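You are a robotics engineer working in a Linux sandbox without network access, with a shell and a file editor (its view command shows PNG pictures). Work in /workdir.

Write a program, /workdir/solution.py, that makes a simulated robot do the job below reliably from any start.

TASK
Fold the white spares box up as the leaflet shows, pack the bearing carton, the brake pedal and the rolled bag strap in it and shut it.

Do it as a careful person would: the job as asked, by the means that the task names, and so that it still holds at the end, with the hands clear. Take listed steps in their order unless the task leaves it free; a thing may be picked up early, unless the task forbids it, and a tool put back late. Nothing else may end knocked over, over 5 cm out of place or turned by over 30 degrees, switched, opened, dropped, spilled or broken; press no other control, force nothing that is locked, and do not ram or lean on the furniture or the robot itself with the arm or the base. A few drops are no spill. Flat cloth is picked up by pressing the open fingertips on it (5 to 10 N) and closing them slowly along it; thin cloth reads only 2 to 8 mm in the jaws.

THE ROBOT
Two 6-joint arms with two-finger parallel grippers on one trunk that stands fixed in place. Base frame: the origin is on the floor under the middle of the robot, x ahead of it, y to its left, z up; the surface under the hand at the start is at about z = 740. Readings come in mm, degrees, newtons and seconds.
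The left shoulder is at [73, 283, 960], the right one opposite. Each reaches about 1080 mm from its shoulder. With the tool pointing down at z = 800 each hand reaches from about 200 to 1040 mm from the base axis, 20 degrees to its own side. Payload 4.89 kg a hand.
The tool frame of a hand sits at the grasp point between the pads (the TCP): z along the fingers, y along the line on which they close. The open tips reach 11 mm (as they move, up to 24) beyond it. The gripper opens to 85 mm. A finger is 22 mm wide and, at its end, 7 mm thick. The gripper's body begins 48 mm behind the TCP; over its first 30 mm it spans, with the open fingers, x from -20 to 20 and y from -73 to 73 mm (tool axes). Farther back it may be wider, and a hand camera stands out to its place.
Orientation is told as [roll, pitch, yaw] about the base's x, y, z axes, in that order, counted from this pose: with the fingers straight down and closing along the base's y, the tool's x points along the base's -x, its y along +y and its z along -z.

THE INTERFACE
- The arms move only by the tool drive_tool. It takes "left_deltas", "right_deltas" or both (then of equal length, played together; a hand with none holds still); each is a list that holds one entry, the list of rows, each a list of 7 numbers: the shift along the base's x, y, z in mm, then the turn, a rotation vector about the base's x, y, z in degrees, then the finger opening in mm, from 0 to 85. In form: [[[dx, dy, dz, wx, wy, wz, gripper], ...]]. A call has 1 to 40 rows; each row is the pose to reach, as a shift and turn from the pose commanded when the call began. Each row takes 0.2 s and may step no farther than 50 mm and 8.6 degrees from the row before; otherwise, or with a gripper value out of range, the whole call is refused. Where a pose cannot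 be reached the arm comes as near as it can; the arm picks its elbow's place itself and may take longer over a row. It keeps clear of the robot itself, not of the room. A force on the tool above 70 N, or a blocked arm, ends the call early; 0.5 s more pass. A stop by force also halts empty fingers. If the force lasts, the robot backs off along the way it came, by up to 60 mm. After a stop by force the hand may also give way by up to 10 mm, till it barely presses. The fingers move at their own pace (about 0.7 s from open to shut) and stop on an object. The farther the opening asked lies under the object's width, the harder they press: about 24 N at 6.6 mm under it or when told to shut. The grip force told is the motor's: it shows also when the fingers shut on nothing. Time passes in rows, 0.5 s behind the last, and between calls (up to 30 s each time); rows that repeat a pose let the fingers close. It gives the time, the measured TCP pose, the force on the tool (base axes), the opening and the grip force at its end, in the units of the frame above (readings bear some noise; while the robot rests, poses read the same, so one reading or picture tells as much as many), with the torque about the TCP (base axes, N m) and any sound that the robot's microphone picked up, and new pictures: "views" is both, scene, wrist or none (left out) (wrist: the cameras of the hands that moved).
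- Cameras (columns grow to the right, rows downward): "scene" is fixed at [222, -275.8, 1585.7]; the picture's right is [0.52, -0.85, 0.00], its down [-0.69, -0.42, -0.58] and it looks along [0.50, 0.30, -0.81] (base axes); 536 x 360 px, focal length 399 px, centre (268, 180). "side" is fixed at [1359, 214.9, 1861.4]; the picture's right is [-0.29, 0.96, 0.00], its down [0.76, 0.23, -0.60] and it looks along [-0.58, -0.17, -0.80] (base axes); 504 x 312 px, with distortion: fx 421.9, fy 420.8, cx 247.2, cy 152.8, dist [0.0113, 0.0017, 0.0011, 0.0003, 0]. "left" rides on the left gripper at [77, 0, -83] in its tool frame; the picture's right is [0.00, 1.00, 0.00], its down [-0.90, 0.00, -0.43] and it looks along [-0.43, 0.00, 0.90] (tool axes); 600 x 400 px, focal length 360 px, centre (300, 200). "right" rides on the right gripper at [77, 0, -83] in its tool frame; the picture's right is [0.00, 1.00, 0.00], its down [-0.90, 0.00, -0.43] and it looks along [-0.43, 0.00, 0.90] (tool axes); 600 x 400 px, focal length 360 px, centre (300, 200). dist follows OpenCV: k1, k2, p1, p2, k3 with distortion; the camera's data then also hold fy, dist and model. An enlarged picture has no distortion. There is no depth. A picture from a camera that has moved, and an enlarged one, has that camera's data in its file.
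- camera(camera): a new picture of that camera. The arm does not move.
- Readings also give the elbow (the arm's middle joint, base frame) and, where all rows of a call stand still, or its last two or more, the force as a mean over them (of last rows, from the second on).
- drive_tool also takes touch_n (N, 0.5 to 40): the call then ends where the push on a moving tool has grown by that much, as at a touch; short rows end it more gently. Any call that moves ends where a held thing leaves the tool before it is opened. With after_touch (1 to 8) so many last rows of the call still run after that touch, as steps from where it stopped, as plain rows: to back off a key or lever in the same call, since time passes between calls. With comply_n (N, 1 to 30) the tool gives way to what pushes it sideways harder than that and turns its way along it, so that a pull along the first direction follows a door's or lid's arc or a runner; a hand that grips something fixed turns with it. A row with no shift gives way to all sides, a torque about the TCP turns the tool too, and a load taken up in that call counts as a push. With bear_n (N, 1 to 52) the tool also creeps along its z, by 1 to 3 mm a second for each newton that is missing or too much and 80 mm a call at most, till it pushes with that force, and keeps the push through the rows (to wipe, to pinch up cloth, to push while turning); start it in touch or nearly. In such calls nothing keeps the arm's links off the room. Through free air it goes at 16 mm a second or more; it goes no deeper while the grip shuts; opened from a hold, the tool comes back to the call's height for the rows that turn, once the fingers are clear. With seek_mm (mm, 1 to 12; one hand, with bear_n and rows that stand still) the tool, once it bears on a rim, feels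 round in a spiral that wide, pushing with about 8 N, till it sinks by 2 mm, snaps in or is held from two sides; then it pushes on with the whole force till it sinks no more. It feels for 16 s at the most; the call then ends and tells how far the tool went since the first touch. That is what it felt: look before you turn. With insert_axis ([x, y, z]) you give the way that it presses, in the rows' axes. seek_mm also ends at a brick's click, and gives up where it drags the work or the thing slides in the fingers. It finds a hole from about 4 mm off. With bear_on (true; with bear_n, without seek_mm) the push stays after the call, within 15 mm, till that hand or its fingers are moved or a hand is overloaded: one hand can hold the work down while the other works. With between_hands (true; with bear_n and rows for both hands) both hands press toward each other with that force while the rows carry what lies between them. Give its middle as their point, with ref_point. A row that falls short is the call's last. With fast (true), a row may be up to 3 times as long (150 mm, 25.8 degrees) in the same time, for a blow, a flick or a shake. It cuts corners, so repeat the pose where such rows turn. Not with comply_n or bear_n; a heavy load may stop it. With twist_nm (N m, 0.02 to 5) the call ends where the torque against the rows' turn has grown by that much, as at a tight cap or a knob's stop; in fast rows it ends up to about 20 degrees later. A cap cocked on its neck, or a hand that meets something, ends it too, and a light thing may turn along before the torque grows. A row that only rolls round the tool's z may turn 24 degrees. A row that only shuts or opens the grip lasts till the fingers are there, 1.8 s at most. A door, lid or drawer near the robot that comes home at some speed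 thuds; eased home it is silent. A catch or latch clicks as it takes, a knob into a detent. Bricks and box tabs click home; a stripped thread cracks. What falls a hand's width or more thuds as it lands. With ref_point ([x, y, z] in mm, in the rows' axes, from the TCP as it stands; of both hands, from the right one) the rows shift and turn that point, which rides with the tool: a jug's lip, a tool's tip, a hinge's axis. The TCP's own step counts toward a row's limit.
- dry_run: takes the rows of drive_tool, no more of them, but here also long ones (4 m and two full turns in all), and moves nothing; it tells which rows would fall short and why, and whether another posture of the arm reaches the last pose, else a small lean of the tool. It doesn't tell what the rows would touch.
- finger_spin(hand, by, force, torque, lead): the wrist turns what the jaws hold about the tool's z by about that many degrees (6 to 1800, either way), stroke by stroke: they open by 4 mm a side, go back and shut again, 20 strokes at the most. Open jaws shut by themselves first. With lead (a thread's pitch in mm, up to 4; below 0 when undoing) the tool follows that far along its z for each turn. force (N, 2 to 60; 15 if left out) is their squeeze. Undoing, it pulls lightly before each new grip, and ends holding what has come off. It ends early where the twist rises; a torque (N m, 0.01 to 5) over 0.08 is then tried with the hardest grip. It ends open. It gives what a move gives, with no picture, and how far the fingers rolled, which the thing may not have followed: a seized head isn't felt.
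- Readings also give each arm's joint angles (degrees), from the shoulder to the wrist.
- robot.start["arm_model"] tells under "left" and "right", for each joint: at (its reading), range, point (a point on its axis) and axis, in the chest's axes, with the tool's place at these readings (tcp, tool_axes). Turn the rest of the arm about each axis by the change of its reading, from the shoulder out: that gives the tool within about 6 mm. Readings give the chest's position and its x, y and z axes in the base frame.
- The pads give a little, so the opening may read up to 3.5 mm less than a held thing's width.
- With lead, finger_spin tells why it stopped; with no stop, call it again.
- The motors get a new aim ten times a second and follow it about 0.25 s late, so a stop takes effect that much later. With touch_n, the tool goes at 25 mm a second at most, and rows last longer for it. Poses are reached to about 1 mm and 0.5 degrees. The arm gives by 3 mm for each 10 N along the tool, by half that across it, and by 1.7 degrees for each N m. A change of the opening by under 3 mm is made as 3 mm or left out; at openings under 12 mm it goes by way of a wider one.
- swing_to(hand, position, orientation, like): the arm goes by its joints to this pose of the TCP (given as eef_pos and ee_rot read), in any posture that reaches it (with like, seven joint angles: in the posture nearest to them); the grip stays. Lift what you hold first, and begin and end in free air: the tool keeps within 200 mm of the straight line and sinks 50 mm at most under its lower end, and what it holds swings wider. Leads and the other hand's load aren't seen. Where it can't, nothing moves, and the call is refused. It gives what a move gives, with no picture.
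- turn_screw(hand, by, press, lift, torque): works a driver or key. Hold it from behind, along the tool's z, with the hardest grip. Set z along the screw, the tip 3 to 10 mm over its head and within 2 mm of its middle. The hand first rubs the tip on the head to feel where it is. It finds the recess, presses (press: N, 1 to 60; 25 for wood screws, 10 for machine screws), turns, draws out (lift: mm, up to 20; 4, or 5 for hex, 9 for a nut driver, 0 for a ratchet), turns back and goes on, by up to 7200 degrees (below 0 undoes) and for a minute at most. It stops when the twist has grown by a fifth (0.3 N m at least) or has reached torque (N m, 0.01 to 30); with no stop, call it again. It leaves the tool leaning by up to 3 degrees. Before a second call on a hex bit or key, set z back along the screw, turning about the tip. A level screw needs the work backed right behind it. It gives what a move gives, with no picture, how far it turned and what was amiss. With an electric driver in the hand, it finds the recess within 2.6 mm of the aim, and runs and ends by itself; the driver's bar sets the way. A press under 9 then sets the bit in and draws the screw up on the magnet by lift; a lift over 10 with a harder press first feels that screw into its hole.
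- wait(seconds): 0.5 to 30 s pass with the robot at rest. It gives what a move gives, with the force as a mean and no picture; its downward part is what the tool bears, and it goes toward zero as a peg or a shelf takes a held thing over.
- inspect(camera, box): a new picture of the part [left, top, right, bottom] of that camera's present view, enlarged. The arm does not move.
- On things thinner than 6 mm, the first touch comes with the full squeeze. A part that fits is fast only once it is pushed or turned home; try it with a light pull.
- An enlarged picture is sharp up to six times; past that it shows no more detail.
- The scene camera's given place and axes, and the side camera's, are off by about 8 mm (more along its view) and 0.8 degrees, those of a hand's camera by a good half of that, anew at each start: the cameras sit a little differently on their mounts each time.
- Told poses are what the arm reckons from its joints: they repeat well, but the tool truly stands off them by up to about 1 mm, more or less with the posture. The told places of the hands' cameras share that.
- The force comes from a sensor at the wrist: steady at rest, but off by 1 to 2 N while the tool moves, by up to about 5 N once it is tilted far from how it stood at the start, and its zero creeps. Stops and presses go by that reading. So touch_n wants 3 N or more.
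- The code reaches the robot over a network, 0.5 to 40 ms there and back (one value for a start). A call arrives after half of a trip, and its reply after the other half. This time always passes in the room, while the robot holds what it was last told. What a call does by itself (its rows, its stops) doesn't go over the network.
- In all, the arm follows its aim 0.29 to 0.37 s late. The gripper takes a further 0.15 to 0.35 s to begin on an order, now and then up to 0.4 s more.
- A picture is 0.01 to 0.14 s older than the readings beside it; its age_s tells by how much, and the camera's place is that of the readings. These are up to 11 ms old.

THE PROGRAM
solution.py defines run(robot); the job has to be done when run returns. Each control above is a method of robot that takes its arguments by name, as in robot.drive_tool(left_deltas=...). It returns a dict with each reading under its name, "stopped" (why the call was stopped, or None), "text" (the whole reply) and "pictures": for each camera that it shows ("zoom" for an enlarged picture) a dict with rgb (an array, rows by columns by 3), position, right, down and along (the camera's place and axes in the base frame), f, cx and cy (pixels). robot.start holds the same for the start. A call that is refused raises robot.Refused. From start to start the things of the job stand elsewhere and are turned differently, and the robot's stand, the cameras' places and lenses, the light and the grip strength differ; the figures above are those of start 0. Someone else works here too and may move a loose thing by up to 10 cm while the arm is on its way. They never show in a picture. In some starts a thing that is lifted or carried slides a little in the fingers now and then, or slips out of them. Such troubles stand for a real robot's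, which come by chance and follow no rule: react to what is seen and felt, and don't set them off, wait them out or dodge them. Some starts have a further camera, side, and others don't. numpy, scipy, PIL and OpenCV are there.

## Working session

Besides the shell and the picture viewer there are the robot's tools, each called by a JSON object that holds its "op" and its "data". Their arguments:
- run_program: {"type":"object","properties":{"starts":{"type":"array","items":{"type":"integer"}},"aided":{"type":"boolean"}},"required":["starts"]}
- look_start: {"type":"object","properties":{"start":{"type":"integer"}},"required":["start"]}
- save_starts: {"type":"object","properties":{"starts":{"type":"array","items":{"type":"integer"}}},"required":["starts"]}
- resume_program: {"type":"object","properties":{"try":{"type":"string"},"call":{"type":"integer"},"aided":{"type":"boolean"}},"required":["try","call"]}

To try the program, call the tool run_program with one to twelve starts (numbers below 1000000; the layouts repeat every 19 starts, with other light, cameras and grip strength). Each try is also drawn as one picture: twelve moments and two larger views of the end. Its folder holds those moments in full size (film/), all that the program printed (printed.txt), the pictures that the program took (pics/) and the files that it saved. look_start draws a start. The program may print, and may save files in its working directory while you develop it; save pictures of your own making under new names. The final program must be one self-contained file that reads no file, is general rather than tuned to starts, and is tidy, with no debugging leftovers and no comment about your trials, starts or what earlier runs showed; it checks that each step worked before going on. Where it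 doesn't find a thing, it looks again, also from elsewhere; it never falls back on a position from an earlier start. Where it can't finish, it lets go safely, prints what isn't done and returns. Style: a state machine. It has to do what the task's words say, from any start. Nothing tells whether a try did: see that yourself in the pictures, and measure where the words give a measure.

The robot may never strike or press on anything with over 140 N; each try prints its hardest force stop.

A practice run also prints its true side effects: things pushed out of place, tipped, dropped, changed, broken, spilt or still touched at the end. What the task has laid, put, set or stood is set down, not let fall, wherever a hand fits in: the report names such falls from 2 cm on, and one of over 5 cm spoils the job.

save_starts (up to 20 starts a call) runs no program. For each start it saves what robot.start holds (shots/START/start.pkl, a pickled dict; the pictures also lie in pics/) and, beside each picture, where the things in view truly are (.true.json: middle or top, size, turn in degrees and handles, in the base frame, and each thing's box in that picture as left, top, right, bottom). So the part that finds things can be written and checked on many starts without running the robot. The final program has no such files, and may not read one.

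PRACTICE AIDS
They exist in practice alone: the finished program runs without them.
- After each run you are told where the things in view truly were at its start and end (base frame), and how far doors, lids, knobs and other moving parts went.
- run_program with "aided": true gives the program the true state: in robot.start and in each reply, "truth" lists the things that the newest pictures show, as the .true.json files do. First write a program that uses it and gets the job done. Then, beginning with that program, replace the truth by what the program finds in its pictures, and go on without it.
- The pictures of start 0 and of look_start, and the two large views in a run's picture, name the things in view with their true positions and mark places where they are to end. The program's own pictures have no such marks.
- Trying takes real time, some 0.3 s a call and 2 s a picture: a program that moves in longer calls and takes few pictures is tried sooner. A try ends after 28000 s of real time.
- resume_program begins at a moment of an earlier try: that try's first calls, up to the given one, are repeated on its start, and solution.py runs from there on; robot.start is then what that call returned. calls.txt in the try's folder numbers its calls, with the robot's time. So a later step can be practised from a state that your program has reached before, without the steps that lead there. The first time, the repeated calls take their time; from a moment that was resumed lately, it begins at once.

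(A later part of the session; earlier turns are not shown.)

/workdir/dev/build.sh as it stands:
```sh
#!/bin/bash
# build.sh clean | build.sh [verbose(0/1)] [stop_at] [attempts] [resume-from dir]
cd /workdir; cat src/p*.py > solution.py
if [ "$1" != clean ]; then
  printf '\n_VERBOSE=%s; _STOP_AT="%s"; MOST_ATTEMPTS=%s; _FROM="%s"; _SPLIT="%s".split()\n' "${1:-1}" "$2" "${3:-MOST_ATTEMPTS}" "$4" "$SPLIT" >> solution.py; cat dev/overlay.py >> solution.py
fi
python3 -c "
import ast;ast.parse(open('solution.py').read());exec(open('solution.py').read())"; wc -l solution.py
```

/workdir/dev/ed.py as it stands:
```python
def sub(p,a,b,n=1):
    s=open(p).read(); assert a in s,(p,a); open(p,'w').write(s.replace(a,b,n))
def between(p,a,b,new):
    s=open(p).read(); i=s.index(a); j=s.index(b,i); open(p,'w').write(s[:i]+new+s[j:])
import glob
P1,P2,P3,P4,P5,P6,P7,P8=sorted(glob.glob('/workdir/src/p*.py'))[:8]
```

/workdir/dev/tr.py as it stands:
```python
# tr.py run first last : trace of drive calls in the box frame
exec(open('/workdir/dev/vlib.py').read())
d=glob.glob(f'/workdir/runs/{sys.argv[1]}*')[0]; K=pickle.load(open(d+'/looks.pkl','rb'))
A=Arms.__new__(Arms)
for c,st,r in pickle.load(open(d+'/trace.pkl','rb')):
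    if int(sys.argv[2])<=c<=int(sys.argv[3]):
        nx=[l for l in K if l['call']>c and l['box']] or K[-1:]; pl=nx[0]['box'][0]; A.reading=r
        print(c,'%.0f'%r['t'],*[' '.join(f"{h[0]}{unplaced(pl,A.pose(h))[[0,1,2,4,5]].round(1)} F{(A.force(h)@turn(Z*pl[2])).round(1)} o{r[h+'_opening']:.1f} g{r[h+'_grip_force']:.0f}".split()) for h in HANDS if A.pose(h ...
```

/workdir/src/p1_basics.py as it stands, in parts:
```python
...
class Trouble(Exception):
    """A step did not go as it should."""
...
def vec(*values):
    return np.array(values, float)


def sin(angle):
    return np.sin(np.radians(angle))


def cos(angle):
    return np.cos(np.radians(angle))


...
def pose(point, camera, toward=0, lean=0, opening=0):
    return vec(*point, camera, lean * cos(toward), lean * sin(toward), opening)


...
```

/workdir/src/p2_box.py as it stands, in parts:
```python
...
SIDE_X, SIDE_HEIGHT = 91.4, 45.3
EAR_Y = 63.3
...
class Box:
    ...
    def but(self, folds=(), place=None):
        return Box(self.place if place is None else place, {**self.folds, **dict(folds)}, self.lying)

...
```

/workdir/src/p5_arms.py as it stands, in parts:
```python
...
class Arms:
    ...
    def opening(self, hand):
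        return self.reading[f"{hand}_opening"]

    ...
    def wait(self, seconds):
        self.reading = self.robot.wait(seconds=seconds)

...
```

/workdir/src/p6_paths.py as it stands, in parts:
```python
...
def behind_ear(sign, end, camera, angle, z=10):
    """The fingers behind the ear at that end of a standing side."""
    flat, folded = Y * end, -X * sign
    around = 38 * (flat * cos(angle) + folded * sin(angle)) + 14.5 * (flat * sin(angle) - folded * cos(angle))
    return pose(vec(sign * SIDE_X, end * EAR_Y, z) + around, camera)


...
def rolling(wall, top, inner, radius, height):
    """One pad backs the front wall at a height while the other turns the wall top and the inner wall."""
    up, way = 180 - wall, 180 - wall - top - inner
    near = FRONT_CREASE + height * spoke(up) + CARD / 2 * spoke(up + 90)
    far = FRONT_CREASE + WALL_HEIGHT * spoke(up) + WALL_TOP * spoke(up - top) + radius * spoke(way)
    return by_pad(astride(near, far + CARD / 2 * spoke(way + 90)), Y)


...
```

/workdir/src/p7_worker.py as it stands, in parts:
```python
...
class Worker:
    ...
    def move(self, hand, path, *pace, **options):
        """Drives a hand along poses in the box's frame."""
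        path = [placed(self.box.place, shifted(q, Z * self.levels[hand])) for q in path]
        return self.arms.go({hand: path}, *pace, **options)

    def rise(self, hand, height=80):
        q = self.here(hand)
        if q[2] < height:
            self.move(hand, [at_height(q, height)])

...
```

{"op": "run_program", "data": {"starts": [0,2,5,13], "aided": true}}

```text
start 0: the program ran to its end; ended at 1147 s after 517 calls; force stops 0; side effects: none; picture: runs/033_start0/film.png
truly, at the start (base frame, mm): white spares box middle [601.0, 30.0, 742.0], turned 24.0 degrees; bearing carton middle [615.0, -209.0, 749.0], turned -30.0 degrees; white spares box inside top [600.0, 31.0, 743.0], turned 24.0 degrees; brake pedal middle [387.0, -59.0, 748.0], turned -125.0 degrees; rolled bag strap middle [832.0, 202.0, 749.0], turned -61.0 degrees; white spares box right lid wing middle [622.0, 233.0, 742.0], turned to 0.0 degrees (shut 90.0, open 0.0); white spares box right back ear middle [667.0, 157.0, 742.0], turned to 0.0 degrees (shut 90.0, open 0.0); white spares box lid flap middle [496.0, 260.0, 742.0], turned to -0.0 degrees (shut 90.0, open 0.0); white spares box lid middle [529.0, 187.0, 742.0], turned to 0.1 degrees (shut 90.0, open 0.0); box leaflet middle [899.0, -247.0, 873.0], turned -117.0 degrees; white spares box back wall middle [564.0, 111.0, 742.0], turned to -0.1 degrees (shut 90.0, open 0.0); white spares box right side middle [704.0, 77.0, 742.0], turned to -0.0 degrees (shut 90.0, open 0.0); white spares box inner wall middle [659.0, -98.0, 742.0], turned to 0.0 degrees (shut 90.0, open 0.0); white spares box left lid wing middle [433.0, 147.0, 742.0], turned to 0.0 degrees (shut 90.0, open 0.0); clamp bar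 middle [979.0, 258.0, 744.0], turned -135.0 degrees; white spares box wall top middle [648.0, -75.0, 742.0], turned to 0.0 degrees (shut 90.0, open 0.0)
truly, at the end (base frame, mm): white spares box middle [594.0, 34.0, 741.0], turned -70.0 degrees; bearing carton middle [687.0, -254.0, 749.0], turned -55.0 degrees; white spares box inside top [596.0, 34.0, 743.0], turned -70.0 degrees; brake pedal middle [616.0, -292.0, 748.0], turned -146.0 degrees; rolled bag strap middle [842.0, 205.0, 749.0], turned -53.0 degrees; white spares box inner wall middle [525.0, 8.0, 796.0], turned to 36.5 degrees (shut 90.0, open 0.0); white spares box left back ear middle [634.0, 119.0, 764.0], turned to 82.4 degrees (shut 90.0, open 0.0); white spares box back wall middle [678.0, 65.0, 742.0], turned to 0.0 degrees (shut 90.0, open 0.0); white spares box right back ear middle [680.0, -5.0, 764.0], turned to 82.4 degrees (shut 90.0, open 0.0); white spares box wall top middle [507.0, 1.0, 780.0], turned to 57.0 degrees (shut 90.0, open 0.0); white spares box front wall middle [519.0, 6.0, 759.0], turned to 52.1 degrees (shut 90.0, open 0.0); white spares box left side middle [563.0, 120.0, 764.0], turned to 90.2 degrees (shut 90.0, open 0.0); white spares box right front ear middle [556.0, -48.0, 764.0], turned to 87.5 degrees (shut 90.0, open 0.0); white spares box right side middle [626.0, -52.0, 764.0], turned to 90.2 degrees (shut 90.0, open 0.0); white spares box left front ear middle [512.0, 70.0, 764.0], turned to 87.5 degrees (shut 90.0, open 0.0); white spares box lid middle [757.0, 94.0, 742.0], turned to -0.0 degrees (shut 90.0, open 0.0)
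truly, parts that move: white spares box right lid wing turns from 90 (shut) to 0 (open) degrees: 0 at the start, 0 to 0.1 on the way, 0.1 at the end; white spares box right back ear turns from 90 (shut) to 0 (open) degrees: 0 at the start, -67 to 154.9 on the way, 82.4 at the end; white spares box lid flap turns from 90 (shut) to 0 (open) degrees: -0 at the start, -0 to -0 on the way, -0 at the end; white spares box lid turns from 90 (shut) to 0 (open) degrees: 0.1 at the start, -0.3 to 0.2 on the way, -0 at the end; white spares box back wall turns from 90 (shut) to 0 (open) degrees: -0.1 at the start, -1 to 2.8 on the way, 0 at the end; white spares box right side turns from 90 (shut) to 0 (open) degrees: -0 at the start, -0 to 157.1 on the way, 90.2 at the end; white spares box inner wall turns from 90 (shut) to 0 (open) degrees: 0 at the start, 0 to 65.2 on the way, 36.5 at the end; white spares box left lid wing turns from 90 (shut) to 0 (open) degrees: 0 at the start, 0 to 0.2 on the way, 0.1 at the end
[153 345] Trouble while folding the ears: the box is not as expected.
[205 445] Trouble while folding the ears: the box is not as expected.
[248 526] Trouble while folding the ears: the box is not as expected.
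[342 730] Trouble while folding the front wall: the inner wall did not swing in.
[385 829] Trouble while folding the front wall: the inner wall did not swing in.
[428 932] Trouble while folding the front wall: the inner wall did not swing in.
[471 1036] Trouble while folding the front wall: the inner wall did not swing in.
[514 1136] Trouble while folding the front wall: the inner wall did not swing in.
[517 1147] Not done: folding the front wall and all that follows.

start 2: the program ran to its end; ended at 810 s after 393 calls; force stops 0; side effects: none; picture: runs/033_start2/film.png
truly, at the start (base frame, mm): white spares box middle [805.0, -86.0, 742.0], turned 10.0 degrees; bearing carton middle [666.0, -287.0, 749.0], turned 99.0 degrees; white spares box inside top [804.0, -84.0, 743.0], turned 10.0 degrees; brake pedal middle [589.0, -80.0, 748.0], turned 30.0 degrees; rolled bag strap middle [998.0, 41.0, 749.0], turned -83.0 degrees; white spares box left lid wing middle [672.0, 70.0, 742.0], turned to 0.0 degrees (shut 90.0, open 0.0); white spares box left back ear middle [677.0, -18.0, 742.0], turned to 0.0 degrees (shut 90.0, open 0.0); white spares box lid flap middle [761.0, 163.0, 742.0], turned to -0.0 degrees (shut 90.0, open 0.0); white spares box lid middle [775.0, 85.0, 742.0], turned to 0.1 degrees (shut 90.0, open 0.0); white spares box left front ear middle [708.0, -196.0, 742.0], turned to -0.0 degrees (shut 90.0, open 0.0); white spares box back wall middle [789.0, 2.0, 742.0], turned to -0.0 degrees (shut 90.0, open 0.0); white spares box left side middle [692.0, -106.0, 742.0], turned to -0.0 degrees (shut 90.0, open 0.0); white spares box inner wall middle [829.0, -224.0, 742.0], turned to 0.0 degrees (shut 90.0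, open 0.0); white spares box right lid wing middle [876.0, 105.0, 742.0], turned to 0.0 degrees (shut 90.0, open 0.0); white spares box wall top middle [825.0, -199.0, 742.0], turned to 0.0 degrees (shut 90.0, open 0.0); white spares box front wall middle [820.0, -174.0, 742.0], turned to -0.1 degrees (shut 90.0, open 0.0)
truly, at the end (base frame, mm): white spares box middle [617.0, -92.0, 741.0], turned -111.0 degrees; bearing carton middle [976.0, 130.0, 749.0], turned 125.0 degrees; white spares box inside top [618.0, -93.0, 743.0], turned -111.0 degrees; brake pedal middle [736.0, -353.0, 748.0], turned 37.0 degrees; rolled bag strap middle [998.0, 41.0, 749.0], turned -83.0 degrees; white spares box right front ear middle [528.0, -127.0, 765.0], turned to 76.9 degrees (shut 90.0, open 0.0); white spares box left front ear middle [576.0, -7.0, 765.0], turned to 79.1 degrees (shut 90.0, open 0.0); white spares box right side middle [583.0, -178.0, 764.0], turned to 87.4 degrees (shut 90.0, open 0.0); white spares box left side middle [650.0, -6.0, 764.0], turned to 87.1 degrees (shut 90.0, open 0.0); white spares box right back ear middle [655.0, -180.0, 765.0], turned to 78.3 degrees (shut 90.0, open 0.0); white spares box left back ear middle [705.0, -54.0, 765.0], turned to 78.7 degrees (shut 90.0, open 0.0); white spares box front wall middle [533.0, -59.0, 742.0], turned to 0.0 degrees (shut 90.0, open 0.0); white spares box wall top middle [509.0, -50.0, 742.0], turned to 0.0 degrees (shut 90.0, open 0.0); white spares box inner wall middle [486.0, -41.0, 742.0], turned to -0.0 degrees (shut 90.0, open 0.0); white spares box back wall middle [700.0, -125.0, 742.0], turned to 0.0 degrees (shut 90.0, open 0.0); white spares box lid middle [778.0, -155.0, 742.0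], turned to -0.0 degrees (shut 90.0, open 0.0)
truly, parts that move: white spares box left lid wing turns from 90 (shut) to 0 (open) degrees: 0 at the start, 0 to 0 on the way, 0 at the end; white spares box left back ear turns from 90 (shut) to 0 (open) degrees: 0 at the start, -68 to 152.5 on the way, 78.7 at the end; white spares box lid flap turns from 90 (shut) to 0 (open) degrees: -0 at the start, -0 to -0 on the way, -0 at the end; white spares box lid turns from 90 (shut) to 0 (open) degrees: 0.1 at the start, -0.2 to 0.1 on the way, -0 at the end; white spares box left front ear turns from 90 (shut) to 0 (open) degrees: -0 at the start, -68.1 to 152.8 on the way, 79.1 at the end; white spares box back wall turns from 90 (shut) to 0 (open) degrees: -0 at the start, -0.1 to 0.2 on the way, 0 at the end; white spares box left side turns from 90 (shut) to 0 (open) degrees: -0 at the start, -0 to 157.3 on the way, 87.1 at the end; white spares box inner wall turns from 90 (shut) to 0 (open) degrees: 0 at the start, 0 to 0 on the way, -0 at the end
[50 81] Trouble while folding the sides: it slipped from the fingers.
[196 429] Trouble while folding the ears: the box is not as expected.
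[239 506] Trouble while folding the ears: the box is not as expected.
[282 590] Trouble while folding the ears: the box is not as expected.
[325 674] Trouble while folding the ears: the box is not as expected.
[381 791] Trouble while folding the front wall: an arm fell short of its pose.
[385 799] Trouble while folding the front wall: an arm fell short of its pose.
[388 803] Trouble while folding the front wall: an arm fell short of its pose.
[391 807] Trouble while folding the front wall: an arm fell short of its pose.
[393 810] Trouble while folding the front wall: an arm fell short of its pose.
[393 810] Not done: folding the front wall and all that follows.

start 5: the program ran to its end; ended at 895 s after 394 calls; force stops 0; side effects: none; picture: runs/033_start5/film.png
truly, at the start (base frame, mm): white spares box middle [597.0, 135.0, 742.0], turned -41.0 degrees; bearing carton middle [718.0, -36.0, 749.0], turned 81.0 degrees; white spares box inside top [598.0, 136.0, 743.0], turned -41.0 degrees; brake pedal middle [602.0, -117.0, 748.0], turned 123.0 degrees; rolled bag strap middle [786.0, 32.0, 749.0], turned -47.0 degrees; white spares box left lid wing middle [635.0, 335.0, 742.0], turned to 0.0 degrees (shut 90.0, open 0.0); white spares box lid flap middle [763.0, 325.0, 742.0], turned to -0.0 degrees (shut 90.0, open 0.0); white spares box left back ear middle [569.0, 276.0, 742.0], turned to 0.0 degrees (shut 90.0, open 0.0); white spares box right front ear middle [622.0, -9.0, 742.0], turned to -0.0 degrees (shut 90.0, open 0.0); white spares box lid middle [711.0, 265.0, 742.0], turned to 0.1 degrees (shut 90.0, open 0.0); white spares box back wall middle [655.0, 202.0, 742.0], turned to -0.0 degrees (shut 90.0, open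 0.0); box leaflet middle [899.0, -93.0, 873.0], turned -142.0 degrees; white spares box inner wall middle [504.0, 29.0, 742.0], turned to 0.0 degrees (shut 90.0, open 0.0); white spares box wall top middle [521.0, 48.0, 742.0], turned to 0.0 degrees (shut 90.0, open 0.0); white spares box left side middle [511.0, 210.0, 742.0], turned to -0.0 degrees (shut 90.0, open 0.0); white spares box right side middle [683.0, 59.0, 742.0], turned to -0.0 degrees (shut 90.0, open 0.0)
truly, at the end (base frame, mm): white spares box middle [539.0, 149.0, 741.0], turned -56.0 degrees; bearing carton middle [718.0, -36.0, 749.0], turned 81.0 degrees; white spares box inside top [540.0, 150.0, 743.0], turned -56.0 degrees; brake pedal middle [592.0, -124.0, 748.0], turned 36.0 degrees; rolled bag strap middle [786.0, 32.0, 749.0], turned -47.0 degrees; white spares box inner wall middle [480.0, 109.0, 789.0], turned to 62.8 degrees (shut 90.0, open 0.0); white spares box left back ear middle [558.0, 243.0, 764.0], turned to 79.1 degrees (shut 90.0, open 0.0); white spares box back wall middle [613.0, 199.0, 742.0], turned to 0.0 degrees (shut 90.0, open 0.0); white spares box right back ear middle [633.0, 132.0, 764.0], turned to 79.6 degrees (shut 90.0, open 0.0); white spares box wall top middle [462.0, 97.0, 780.0], turned to 51.8 degrees (shut 90.0, open 0.0); white spares box front wall middle [472.0, 104.0, 759.0], turned to 52.1 degrees (shut 90.0, open 0.0); white spares box left side middle [487.0, 225.0, 764.0], turned to 89.2 degrees (shut 90.0, open 0.0); white spares box right front ear middle [521.0, 60.0, 764.0], turned to 86.6 degrees (shut 90.0, open 0.0); white spares box right side middle [591.0, 73.0, 764.0], turned to 89.1 degrees (shut 90.0, open 0.0); white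 spares box left front ear middle [450.0, 165.0, 764.0], turned to 86.7 degrees (shut 90.0, open 0.0); white spares box lid middle [682.0, 247.0, 742.0], turned to -0.0 degrees (shut 90.0, open 0.0)
truly, parts that move: white spares box left lid wing turns from 90 (shut) to 0 (open) degrees: 0 at the start, 0 to 0 on the way, 0 at the end; white spares box lid flap turns from 90 (shut) to 0 (open) degrees: -0 at the start, -0 to -0 on the way, -0 at the end; white spares box left back ear turns from 90 (shut) to 0 (open) degrees: 0 at the start, -68.2 to 153.4 on the way, 79.1 at the end; white spares box right front ear turns from 90 (shut) to 0 (open) degrees: -0 at the start, -61.2 to 154 on the way, 86.6 at the end; white spares box lid turns from 90 (shut) to 0 (open) degrees: 0.1 at the start, -0.5 to 0.1 on the way, -0 at the end; white spares box back wall turns from 90 (shut) to 0 (open) degrees: -0 at the start, -1.2 to 0.6 on the way, 0 at the end; white spares box inner wall turns from 90 (shut) to 0 (open) degrees: 0 at the start, -0.1 to 109.9 on the way, 62.8 at the end; white spares box wall top turns from 90 (shut) to 0 (open) degrees: 0 at the start, -0.1 to 97.6 on the way, 51.8 at the end
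[218 507] Trouble while folding the front wall: the tabs did not stay in their slots.
[259 596] Trouble while folding the front wall: the inner wall did not swing in.
[303 693] Trouble while folding the front wall: the inner wall did not swing in.
[347 791] Trouble while folding the front wall: the inner wall did not swing in.
[391 889] Trouble while folding the front wall: the inner wall did not swing in.
[394 895] Not done: folding the front wall and all that follows.

start 13: the program ran to its end; ended at 1049 s after 491 calls; force stops 0; side effects: none; picture: runs/033_start13/film.png
truly, at the start (base frame, mm): white spares box middle [696.0, 3.0, 741.0], turned -168.0 degrees; bearing carton middle [657.0, -181.0, 752.0], turned -138.0 degrees; white spares box inside top [697.0, 2.0, 743.0], turned -168.0 degrees; brake pedal middle [568.0, -145.0, 748.0], turned -93.0 degrees; rolled bag strap middle [1020.0, -20.0, 749.0], turned 166.0 degrees; white spares box lid flap middle [749.0, -244.0, 741.0], turned to 0.0 degrees (shut 90.0, open 0.0); white spares box right lid wing middle [631.0, -190.0, 741.0], turned to 0.0 degrees (shut 90.0, open 0.0); white spares box lid middle [732.0, -166.0, 741.0], turned to 0.0 degrees (shut 90.0, open 0.0); white spares box right back ear middle [603.0, -107.0, 741.0], turned to 0.0 degrees (shut 90.0, open 0.0); white spares box left lid wing middle [834.0, -147.0, 741.0], turned to 0.0 degrees (shut 90.0, open 0.0); white spares box inner wall middle [667.0, 141.0, 741.0], turned to -0.0 degrees (shut 90.0, open 0.0); white spares box back wall middle [715.0, -84.0, 741.0], turned to -0.0 degrees (shut 90.0, open 0.0); white spares box wall top middle [672.0, 116.0, 741.0], turned to -0.0 degrees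 (shut 90.0, open 0.0); white spares box front wall middle [678.0, 91.0, 741.0], turned to -0.0 degrees (shut 90.0, open 0.0); white spares box left front ear middle [789.0, 117.0, 742.0], turned to -0.0 degrees (shut 90.0, open 0.0); white spares box right front ear middle [566.0, 70.0, 741.0], turned to 0.0 degrees (shut 90.0, open 0.0)
truly, at the end (base frame, mm): white spares box middle [608.0, -60.0, 742.0], turned -85.0 degrees; bearing carton middle [845.0, -232.0, 749.0], turned -55.0 degrees; white spares box inside top [610.0, -60.0, 743.0], turned -85.0 degrees; brake pedal middle [797.0, -340.0, 748.0], turned -145.0 degrees; rolled bag strap middle [762.0, -207.0, 749.0], turned 171.0 degrees; white spares box left side middle [601.0, 32.0, 764.0], turned to 90.0 degrees (shut 90.0, open 0.0); white spares box left front ear middle [540.0, -2.0, 764.0], turned to 89.6 degrees (shut 90.0, open 0.0); white spares box right lid wing middle [792.0, -149.0, 742.0], turned to 0.5 degrees (shut 90.0, open 0.0); white spares box lid middle [781.0, -46.0, 741.0], turned to 0.0 degrees (shut 90.0, open 0.0); white spares box wall top middle [545.0, -65.0, 787.0], turned to 88.9 degrees (shut 90.0, open 0.0); white spares box lid flap middle [860.0, -40.0, 742.0], turned to 0.4 degrees (shut 90.0, open 0.0); white spares box right back ear middle [681.0, -121.0, 764.0], turned to 79.1 degrees (shut 90.0, open 0.0); white spares box inner wall middle [549.0, -64.0, 765.0], turned to 90.2 degrees (shut 90.0, open 0.0); white spares box front wall middle [542.0, -65.0, 764.0], turned to 89.3 degrees (shut 90.0, open 0.0); white spares box left back ear middle [671.0, 12.0, 764.0], turned to 78.4 degrees (shut 90.0, open 0.0); white spares box back wall middle [697.0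, -53.0, 742.0], turned to -0.0 degrees (shut 90.0, open 0.0)
truly, parts that move: white spares box lid flap turns from 90 (shut) to 0 (open) degrees: 0 at the start, 0 to 0.4 on the way, 0.4 at the end; white spares box right lid wing turns from 90 (shut) to 0 (open) degrees: 0 at the start, 0 to 0.5 on the way, 0.5 at the end; white spares box lid turns from 90 (shut) to 0 (open) degrees: 0 at the start, -0.2 to 0.2 on the way, 0 at the end; white spares box right back ear turns from 90 (shut) to 0 (open) degrees: 0 at the start, -67.6 to 153.4 on the way, 79.1 at the end; white spares box left lid wing turns from 90 (shut) to 0 (open) degrees: 0 at the start, 0 to 0.2 on the way, 0.2 at the end; white spares box inner wall turns from 90 (shut) to 0 (open) degrees: -0 at the start, -0 to 109.2 on the way, 90.2 at the end; white spares box back wall turns from 90 (shut) to 0 (open) degrees: -0 at the start, -0.7 to 0.7 on the way, -0 at the end; white spares box wall top turns from 90 (shut) to 0 (open) degrees: -0 at the start, -0 to 97.5 on the way, 88.9 at the end
[187 427] Trouble while folding the ears: the box is not as expected.
[230 506] Trouble while folding the ears: the box is not as expected.
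[372 804] Trouble while folding the back wall: a pose is out of reach.
[401 863] Trouble while folding the back wall: a pose is out of reach.
[430 922] Trouble while folding the back wall: a pose is out of reach.
[459 984] Trouble while folding the back wall: a pose is out of reach.
[488 1043] Trouble while folding the back wall: a pose is out of reach.
[491 1049] Not done: folding the back wall and all that follows.
```

```bash
cd /workdir && cut -c1-170 runs/033_start0/log.txt | head -75
```

```text
box [601.7  28.5  24.5] | true d[-0.   1.6] yaw-0.5  site [550.   0. -55.] mounts [ 2.1 -0.  -7.9  0.1 -0.1 -0.7] [ 1.4  1.7 -4.8  0.6  0.  -0.3] spares [388.2 -59.6  56.
[43 68] ===== survey -> first_side cpu7
[55 92] take l brake pedal [388. -59. 743. 236.   0.   0.] -> [ 616. -292.  743.  215.] now [ 615.7 -292.3   34. ] 
[68 116] take r bearing carton [ 616. -210.  743.  150.    0.    0.] -> [ 688. -256.  743.  125.] now [ 688.1 -256.1   36. ] 
[73 125] loc#18 r s0.98 [-0.2  0.1  0.2]  | true d[0.1 1.4] yaw-0.7 
[77 132] hold r F[ 1.9  1.8 35.9] at[-0.  -0.   0.7]
[80 136] loc#19 l s1.00 [-0.6  0.5 -0.1] rs-2 | true d[0.5 0.8] yaw-0.6 
[86 148] lift_edge l right side True level -1.1
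[93 191] loc#20 l s0.98 [-0.9 -0.3  0.2] rs94 | true d[0.1 0.2] yaw+0.2 rbe-38 rfe-38 rs94
[96 199] ===== first_side -> slide cpu3
[99 204] loc#21 l s0.97 [-1.3 -0.3 -0.2]  | true d[ 0.1 -0.6] yaw-0.6 rbe-38 rfe-38 rs94
[106 218] loc#22 l s0.99 [-1.  -1.5  0.1]  | true d[-1.2  0.8] yaw-0.1 rbe-38 rfe-38 rs89
[108 225] ===== slide -> second_side cpu0
[111 231] loc#23 r s0.98 [1.7 0.6 0.2]  | true d[-1.7 -0.9] yaw-0.3 rbe-38 rfe-38 rs89
[115 238] hold r F[ 0.4  0.1 41.3] at[-0.3  0.2  0.6]
[118 242] loc#24 l s1.00 [-0.9  0.3 -0.1] ls-4 | true d[-0.9 -0.3] yaw-0.2 rbe-38 rfe-38 rs89
[124 253] lift_edge l left side True level -0.9
[131 296] loc#25 l s0.96 [ 0.6 -0.9  0.1] ls93 | true d[-0.6 -0. ] yaw-0.3 lbe-39 lfe-39 ls94 rbe-38 rfe-38 rs89
[134 305] ===== second_side -> ears cpu1
[137 309] loc#26 l s0.95 [-2.4 -0.5 -0.2]  | true d[-0.8  0.6] yaw-0.1 lbe-39 lfe-39 ls94 rbe-38 rfe-38 rs89
[141 317] hold l F[ 0.3  1.4 38.8] at[0.4 0.7 1. ]
[144 322] loc#27 r s0.92 [ 0.6 -0.1 -0. ] rbe-37 rfe-38 | true d[-1.3  0.2] yaw-0.1 lbe-39 lfe-39 ls94 rbe-38 rfe-38 rs89
[153 345] loc#28 r s0.18 [ 5.3 10.4  1. ] rbe82 rfe-30 | true d[ 2.1 10.9] yaw+12.9 lbe-39 lfe-39 ls94 rbe83 rfe50 rs92
Trouble while folding the ears: the box is not as expected.
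[169 373] ===== recover -> None cpu1
[172 377] loc#33 l s0.95 [-1.2  0.1 -0. ]  | true d[0.4 1.1] yaw+0.2 lbe-39 lfe-39 ls94 rbe83 rfe50 rs92
[176 384] hold l F[ 1.4 -1.9 40. ] at[ 0.3 -4.   1.2]
[179 390] loc#34 r s0.96 [ 5.4 -1.2  0.1] rbe84 rfe51 | true d[-0.8  0.3] yaw+0.1 lbe-39 lfe-39 ls94 rbe83 rfe50 rs92
[185 404] loc#35 r s0.98 [ 0.1  0.2 -0. ] rbe84 rfe84 | true d[-0.7  0.1] yaw+0.1 lbe-39 lfe-39 ls94 rbe83 rfe83 rs87
[189 411] loc#36 r s0.87 [-0.5  1.5  0.1]  | true d[-0.7 -0.6] yaw+0.1 lbe-39 lfe-39 ls94 rbe83 rfe83 rs87
[193 418] hold r F[ 0.9  1.2 39.6] at[-0.  -0.1  0.7]
[196 422] loc#37 l s0.97 [-1.  -0.4 -0.1] lbe-39 lfe-39 | true d[-0.8  1.1] yaw+0.2 lbe-39 lfe-39 ls94 rbe83 rfe83 rs87
[205 445] loc#38 l s0.21 [11.8  1.  -1.7] lbe76 lfe-31 | true d[-7.4 12.7] yaw-12.1 lbe83 lfe50 ls92 rbe83 rfe83 rs87
Trouble while folding the ears: the box is not as expected.
[221 474] ===== recover -> None cpu1
[224 478] loc#43 l s0.88 [-0.3 -1.1  0. ]  | true d[-0.8  0.6] yaw-0.1 lbe83 lfe50 ls92 rbe83 rfe83 rs87
[228 485] hold l F[ 0.6 -2.  39.1] at[ 0.6 -0.4  1. ]
[231 492] loc#44 r s0.94 [ 1.   0.3 -0. ] rbe83 rfe84 | true d[-1.1 -0.4] yaw-0.0 lbe83 lfe50 ls92 rbe83 rfe83 rs87
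[235 500] loc#45 r s0.78 [-0.4  1.3  0. ]  | true d[-1.2 -1. ] yaw-0.1 lbe83 lfe50 ls92 rbe83 rfe83 rs87
[239 508] hold r F[-0.8 -0.6 38.6] at[0.2 0.6 0.6]
[242 513] loc#46 l s0.97 [-1.  -0.5  0. ] lbe83 lfe51 | true d[-1.1  0.1] yaw-0.1 lbe83 lfe50 ls92 rbe83 rfe83 rs87
[248 526] loc#47 l s0.16 [ 7.7  5.8 -1.6] lbe17 lfe-24 | true d[ 3.9 11.5] yaw-13.5 lbe83 lfe53 ls92 rbe83 rfe83 rs87
Trouble while folding the ears: the box is not as expected.
[264 556] ===== recover -> None cpu1
[267 562] loc#52 l s0.88 [-0.5 -0.4 -0. ]  | true d[-0.5  0.9] yaw-0.3 lbe83 lfe53 ls92 rbe83 rfe83 rs87
[271 569] hold l F[ 0.  -0.2 38.3] at[0.1 0.1 1.1]
[274 574] loc#53 r s0.93 [ 1.6 -0.5  0.1] rbe83 rfe84 | true d[-1.6 -0.4] yaw-0.4 lbe83 lfe53 ls92 rbe83 rfe83 rs87
[278 582] loc#54 r s0.77 [-0.8  1.   0.1]  | true d[-0.7 -1. ] yaw-0.5 lbe83 lfe53 ls92 rbe83 rfe83 rs87
[282 590] hold r F[ 0.6  0.7 37.9] at[-0.3  0.4  0.9]
[285 595] loc#55 l s0.98 [-1.3 -0.  -0. ] lbe83 lfe53 | true d[-0.3  0.2] yaw-0.4 lbe83 lfe53 ls92 rbe83 rfe83 rs87
[291 608] loc#56 l s1.00 [0.2 0.1 0. ] lbe84 lfe80 | true d[-0.3 -0. ] yaw-0.5 lbe83 lfe79 ls87 rbe83 rfe83 rs87
[294 619] ===== ears -> front cpu2
[297 624] loc#57 r s0.88 [-1.  -0.8 -0.2]  | true d[-1.4 -0.7] yaw-0.3 lbe83 lfe79 ls87 rbe83 rfe83 rs87
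[301 632] loc#58 l s1.00 [-0.8  0.4 -0.1]  | true d[-0.7 -0. ] yaw-0.2 lbe83 lfe79 ls87 rbe83 rfe83 rs87
[305 640] hold l F[ 1.9 -0.9 41.5] at[ 1.1  1.  -0.1]
[308 642] loc#59 r s0.86 [ 0.8 -0.2  0. ]  | true d[-1.2 -0.7] yaw-0.2 lbe83 lfe79 ls87 rbe83 rfe83 rs87
[314 653] lift_edge r wall top True level -1.0
[318 658] loc#60 l s0.98 [-2.9  1.5 -0.1]  | true d[-0.1  0.9] yaw-0.2 lbe83 lfe79 ls87 rbe83 rfe83 rs87 wt20
[322 665] hold l F[-0.7  0.6 29.7] at[-0.2  0.4  0.8]
[325 668] loc#61 r s0.93 [ 1.4 -0.9 -0.3]  | true d[-1.5 -0.1] yaw+0.2 lbe83 lfe79 ls87 rbe83 rfe83 rs87 wt20
[342 730] roll_front TROUBLE
Trouble while folding the front wall: the inner wall did not swing in.
[359 763] ===== recover -> None cpu1
[362 769] loc#66 r s0.85 [-0.1 -0.3 -0.2] fw52 wt56 | true d[-1.9 -0.5] yaw-0.3 fw51 iw36 lbe83 lfe87 ls90 rbe83 rfe87 rs90 wt57
[365 775] loc#67 l s0.91 [-1.3  1.2  0. ]  | true d[-0.3  0.4] yaw-0.3 fw51 iw36 lbe83 lfe87 ls90 rbe83 rfe87 rs90 wt57
[369 782] hold l F[ 2.6 -0.5 30.4] at[-2.2 -1.2  0.9]
[372 784] loc#68 r s0.91 [ 1.5 -1.8 -0.1]  | true d[-1.3  0.2] yaw-0.3 fw51 iw36 lbe83 lfe87 ls90 rbe83 rfe87 rs90 wt57
[385 829] roll_front TROUBLE
Trouble while folding the front wall: the inner wall did not swing in.
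[402 866] ===== recover -> None cpu1
[405 872] loc#73 r s0.87 [ 0.8 -1.1 -0.1] fw52 wt56 | true d[-1.7 -0.6] yaw-0.2 fw52 iw36 lbe83 lfe87 ls90 rbe83 rfe87 rs90 wt57
[408 879] loc#74 l s0.90 [-2.3  1.2  0.1]  | true d[0.2 1.2] yaw-0.3 fw52 iw36 lbe83 lfe87 ls90 rbe83 rfe87 rs90 wt57
[412 886] hold l F[ 2.6  2.  30.4] at[-1.5 -2.7  0.8]
[415 888] loc#75 r s0.91 [ 2.2 -0.6  0.1]  | true d[-1.1 -0.7] yaw-0.4 fw52 iw36 lbe83 lfe87 ls90 rbe83 rfe87 rs90 wt57
[428 932] roll_front TROUBLE
```

```bash
cd /workdir && python3 dev/tr.py 033_start0 326 343 r; echo; python3 dev/tr.py 033_start5 190 219 r; grep -n "front\|roll" runs/033_start13/log.txt
```

```text
326 671 r[ 0.1 -185. 88.8 0.1 -44.9] F[ 0.3 -0.9 1. ] o35.9 g0  lfe79 ls87 rfe83 rs87 wt20
327 674 r[ 0.2 -139.2 16.2 0. -44.8] F[ 0.5 -1.6 0.7] o35.9 g0  lfe79 ls87 rfe83 rs87 wt20
328 681 r[ 0. -25.7 72.3 -0. -21. ] F[-0. -1.5 4.1] o36.3 g0  fw86 iw11 lfe89 ls84 rfe89 rs86 wt49
330 690 r[ 0.3 -141.5 100.9 0.1 -45. ] F[ 0.6 -0.7 0.3] o35.9 g0  fw48 iw3 lfe82 ls84 rfe83 rs86 wt26
331 693 r[ 0.1 -128.7 43.8 0.1 -50. ] F[ 0.3 -1.4 0.5] o39.2 g0  fw48 iw3 lfe82 ls84 rfe83 rs86 wt26
332 696 r[ -0. -78.4 62.1 0.2 -50. ] F[-0.2 -2.4 0.8] o38.9 g0  fw79 iw3 lfe88 ls84 rfe88 rs86 wt29
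333 699 r[ -0.5 -59.7 40.8 0.3 -47.2] F[-0.5 -0.5 8.8] o39.6 g4  fw91 iw10 lfe94 ls85 rfe94 rs86 wt56
334 701 r[ -0.3 -60.5 35.1 0. -43.2] F[-1.8 -0.4 7.4] o34.8 g2  fw86 iw11 lfe91 ls88 rfe90 rs88 wt84
336 718 r[ -0.3 -52.3 29.6 0. -30.3] F[-1.4 0.4 4.9] o35.5 g2  fw90 iw10 lfe90 ls90 rfe90 rs90 wt97
337 721 r[ -0.1 -57.7 19.9 0. -1.5] F[1.1 0.3 6.8] o20.7 g4  fw90 iw57 lfe90 ls90 rfe90 rs90 wt98
338 723 r[ -0.2 -58.3 19.6 -0.1 -1.4] F[ 1.1 5.2 16.4] o20.0 g20  fw89 iw59 lfe90 ls90 rfe90 rs90 wt98
339 725 r[ 0.3 -59.6 19.7 -0.1 -0.9] F[-0.2 11.2 -0.6] o19.6 g19  fw89 iw62 lfe90 ls90 rfe90 rs90 wt96
340 727 r[ 0.4 -60.3 22.2 -0.2 -0.7] F[-0.4 13.2 -3.2] o19.2 g18  fw89 iw63 lfe90 ls90 rfe90 rs90 wt96
341 728 r[ 0.4 -60. 26. -0.2 -0.7] F[-0.5 13. -4.4] o18.9 g18  bw3 fw89 iw64 lfe90 ls90 rfe90 rs90 wt95
342 730 r[ 0.6 -62.4 29.8 0. -0.3] F[ 1.6 5.4 -7. ] o15.9 g24  fw89 iw65 lfe90 ls90 rfe90 rs90 wt94
343 733 r[ 0.4 -63. 29.8 -0.1 -1.4] F[0.7 0.6 1.7] o36.3 g1  fw86 iw48 lfe89 ls90 rfe89 rs90 wt86

190 427  lfe79 ls87 rfe80 rs86 wt6
191 428  lfe79 ls87 rfe80 rs86 wt6
192 429  lfe79 ls87 rfe80 rs86 wt6
195 433 r[ -0.3 -185.9 89.3 0.3 -45. ] F[-0.7 2.3 3. ] o36.0 g0  iw16 lfe79 ls87 rfe80 rs86 wt6
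196 436 r[ -0. -139.4 16.2 0.3 -44.9] F[-0.6 1.3 2.8] o36.0 g0  iw16 lfe78 ls87 rfe80 rs86 wt6
197 443 r[ 0. -26.3 72.8 -0.1 -21.3] F[0.5 0.5 5.1] o36.8 g0  fw89 iw37 lfe90 ls84 rfe90 rs84 wt21
199 452 r[ -0.3 -142.1 100.7 -0.2 -45. ] F[-0.4 3.1 3.3] o36.0 g0  fw50 iw19 lfe82 ls84 rfe82 rs84 wt9
200 454 r[ 0. -129.1 43.9 -0. -49.9] F[-0.4 2.4 4. ] o40.5 g0  fw50 iw19 lfe82 ls84 rfe82 rs84 wt9
201 458 r[ 0. -79.7 62.4 0.1 -49.9] F[-0.3 0.9 2.2] o40.5 g0  fw80 iw20 lfe88 ls84 rfe88 rs84 wt10
202 461 r[ -0.4 -59.6 41.3 -0. -47.3] F[-1.5 3.3 11.7] o38.8 g4  fw87 iw47 lfe89 ls84 rfe89 rs84 wt33
203 463 r[ -0.4 -60.4 35.9 0.1 -43.5] F[-1.5 3.7 11.1] o34.0 g4  fw82 iw47 lfe88 ls84 rfe88 rs84 wt58
205 480 r[ 0. -53. 30.1 0.2 -30.8] F[-2.1 1.7 6. ] o37.2 g2  fw90 iw44 lfe94 ls86 rfe94 rs86 wt68
206 482 r[ -0.3 -58.4 19.7 -0. -1.5] F[-0.2 1.3 7.1] o20.0 g3  fw89 iw60 lfe90 ls90 rfe90 rs90 wt98
207 485 r[ -0.3 -58.8 19.2 0. -1.6] F[-2.9 8.8 16. ] o18.8 g38  fw89 iw68 lfe90 ls90 rfe90 rs90 wt93
208 487 r[ -0.3 -60.4 19.9 0. -1.4] F[-0.9 9.4 -3.9] o15.5 g33  fw89 iw88 lfe90 ls90 rfe90 rs90 wt80
209 489 r[ -0.1 -63.7 21. 0.1 0. ] F[ 0.5 6. -8.1] o9.2 g30  fw90 iw110 lfe90 ls90 rfe90 rs90 wt70
210 490 r[ -0. -63.8 20.7 0.1 -0.1] F[-0.5 1.4 7.7] o9.2 g30  fw90 iw110 lfe90 ls90 rfe90 rs90 wt70
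211 492 r[ 0.1 -63.8 20.3 0.1 -0.1] F[-0.6 0.3 0. ] o36.5 g0  fw90 iw108 lfe90 ls90 rfe90 rs90 wt70
212 494 r[ -0.1 -63.3 79. 0.1 -0.1] F[-0.1 0.7 -0.1] o36.5 g0  fw90 iw108 lfe90 ls90 rfe90 rs90 wt70
213 499 r[ -0.1 -63.2 78.8 0.1 0. ] F[-0.9 0.3 0. ] o36.5 g0  fw52 iw63 lfe87 ls90 rfe87 rs90 wt52
214 501 r[ 0.2 -63.5 52.6 0.1 -0.1] F[-1. 0.5 0.6] o0.0 g28  fw50 iw64 lfe87 ls90 rfe87 rs90 wt52
215 504 r[ 0.3 -61.9 47.2 0. -0.3] F[ 0.8 -4.9 24.9] o0.0 g28  fw50 iw68 lfe92 ls90 rfe92 rs90 wt55
216 506  fw50 iw63 lfe87 ls90 rfe87 rs90 wt52
219 508  fw50 iw63 lfe87 ls90 rfe87 rs90 wt52
47:[276 601] ===== ears -> front cpu2
58:[326 719] roll_front 
60:[333 734] ===== front -> gather cpu1
62:[358 778] take r rolled bag strap [1018.  -19.  748.  210.  -33.  -19.] -> [ 761. -207.  748.  215.] now [ 758.5 -207.8    5. ] 
```

```bash
cd /workdir && cat > tmp/e.py <<'E'
exec(open('/workdir/dev/ed.py').read())
between(P6,'def behind_ear','def spoke','''def behind_ear(sign, end, camera, angle):
    """The fingers behind the ear at that end of a standing side. They rise to lift its corner over the base's rim."""
    flat, folded = Y * end, -X * sign
    around = 38 * (flat * cos(angle) + folded * sin(angle)) + 14.5 * (flat * sin(angle) - folded * cos(angle))
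    return pose(vec(sign * SIDE_X, end * EAR_Y, np.interp(angle, (55, 125), (7, 30))) + around, camera)


''')
between(P8,'''        self.move("right", [rolling(76, 105, 3, 22, 22)], 3)''','    def gather','''        self.move("right", [rolling(76, 105, 3, 22, 22), rolling(89, 95, 5, 22, 21), rolling(89, 96, 20, 25, 19)], 3)
        self.move("right", [rolling(90, 98, 40, 31, 15), rolling(90, 98, 56, 38, 11)], 2, 3)
        self.arms.wait(15)
        self.box = self.box.but({"front wall": 51, "wall top": 54, "inner wall": 32})
        self.move("right", [pose((0, -EAR_Y, 14), 360)], 2, 3, settle=4)
        for height in (18, 22, 26, 30):
            if self.arms.opening("right") > 11:
                self.move("right", [pose((0, -EAR_Y, height), 360)], 2, settle=2)
        if not 6 < self.arms.opening("right") <= 11:
            raise Trouble("the inner wall did not swing in")
        for height in (16, 12, 8, 4, 0):
            self.move("right", [pose((0, -EAR_Y, height), 360)], 2, settle=1)
        self.move("right", [pose((0, -EAR_Y, 8), 360)], 2, settle=1)
        self.move("right", [pose((0, -EAR_Y, 8), 360, opening=36)], settle=2)
        self.rise("right")

''')
E
python3 tmp/e.py; SPLIT="turn_ear roll_front" dev/build.sh 1 gather 1 033_start0
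```

```text
1735 solution.py
```

{"op": "resume_program", "data": {"try": "runs/033_start0", "call": 134, "aided": true}}

```text
start 0: the program ran to its end; ended at 616 s after 215 calls; force stops 0; side effects: none; picture: runs/034_start0/film.png
truly, at the start (base frame, mm): white spares box middle [601.0, 30.0, 742.0], turned 24.0 degrees; bearing carton middle [615.0, -209.0, 749.0], turned -30.0 degrees; white spares box inside top [600.0, 31.0, 743.0], turned 24.0 degrees; brake pedal middle [387.0, -59.0, 748.0], turned -125.0 degrees; rolled bag strap middle [832.0, 202.0, 749.0], turned -61.0 degrees; white spares box right lid wing middle [622.0, 233.0, 742.0], turned to 0.0 degrees (shut 90.0, open 0.0); white spares box right back ear middle [667.0, 157.0, 742.0], turned to 0.0 degrees (shut 90.0, open 0.0); white spares box lid flap middle [496.0, 260.0, 742.0], turned to -0.0 degrees (shut 90.0, open 0.0); white spares box lid middle [529.0, 187.0, 742.0], turned to 0.1 degrees (shut 90.0, open 0.0); box leaflet middle [899.0, -247.0, 873.0], turned -117.0 degrees; white spares box back wall middle [564.0, 111.0, 742.0], turned to -0.1 degrees (shut 90.0, open 0.0); white spares box right side middle [704.0, 77.0, 742.0], turned to -0.0 degrees (shut 90.0, open 0.0); white spares box inner wall middle [659.0, -98.0, 742.0], turned to 0.0 degrees (shut 90.0, open 0.0); white spares box left lid wing middle [433.0, 147.0, 742.0], turned to 0.0 degrees (shut 90.0, open 0.0); clamp bar middle [979.0, 258.0, 744.0], turned -135.0 degrees; white spares box wall top middle [648.0, -75.0, 742.0], turned to 0.0 degrees (shut 90.0, open 0.0)
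truly, at the end (base frame, mm): white spares box middle [542.0, 0.0, 742.0], turned -55.0 degrees; bearing carton middle [687.0, -254.0, 749.0], turned -55.0 degrees; white spares box inside top [543.0, 1.0, 743.0], turned -55.0 degrees; brake pedal middle [616.0, -292.0, 748.0], turned -146.0 degrees; rolled bag strap middle [832.0, 202.0, 749.0], turned -61.0 degrees; white spares box wall top middle [490.0, -36.0, 786.0], turned to 91.2 degrees (shut 90.0, open 0.0); white spares box front wall middle [487.0, -38.0, 764.0], turned to 89.4 degrees (shut 90.0, open 0.0); white spares box inner wall middle [493.0, -34.0, 764.0], turned to 87.8 degrees (shut 90.0, open 0.0); white spares box right front ear middle [526.0, -87.0, 764.0], turned to 89.6 degrees (shut 90.0, open 0.0); white spares box left front ear middle [454.0, 16.0, 764.0], turned to 89.6 degrees (shut 90.0, open 0.0); white spares box right side middle [594.0, -75.0, 764.0], turned to 90.5 degrees (shut 90.0, open 0.0); white spares box left side middle [490.0, 75.0, 764.0], turned to 90.5 degrees (shut 90.0, open 0.0); white spares box right back ear middle [635.0, -16.0, 764.0], turned to 81.1 degrees (shut 90.0, open 0.0); white spares box left back ear middle [560.0, 93.0, 764.0], turned to 80.2 degrees (shut 90.0, open 0.0); white spares box back wall middle [615.0, 51.0, 742.0], turned to -0.0 degrees (shut 90.0, open 0.0); white spares box lid middle [684.0, 99.0, 742.0], turned to 0.0 degrees (shut 90.0, open 0.0)
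truly, parts that move: white spares box right lid wing turns from 90 (shut) to 0 (open) degrees: 0 at the start, 0 to 0 on the way, -0 at the end; white spares box right back ear turns from 90 (shut) to 0 (open) degrees: 0 at the start, -67 to 152.1 on the way, 81.1 at the end; white spares box lid flap turns from 90 (shut) to 0 (open) degrees: -0 at the start, -0 to -0 on the way, -0 at the end; white spares box lid turns from 90 (shut) to 0 (open) degrees: 0.1 at the start, -0.1 to 0.2 on the way, 0 at the end; white spares box back wall turns from 90 (shut) to 0 (open) degrees: -0.1 at the start, -0.6 to 0.3 on the way, -0 at the end; white spares box right side turns from 90 (shut) to 0 (open) degrees: -0 at the start, -0 to 157.1 on the way, 90.5 at the end; white spares box inner wall turns from 90 (shut) to 0 (open) degrees: 0 at the start, -0.1 to 109.1 on the way, 87.8 at the end; white spares box left lid wing turns from 90 (shut) to 0 (open) degrees: 0 at the start, 0 to 0.2 on the way, 0.1 at the end
[349 616] exit
```

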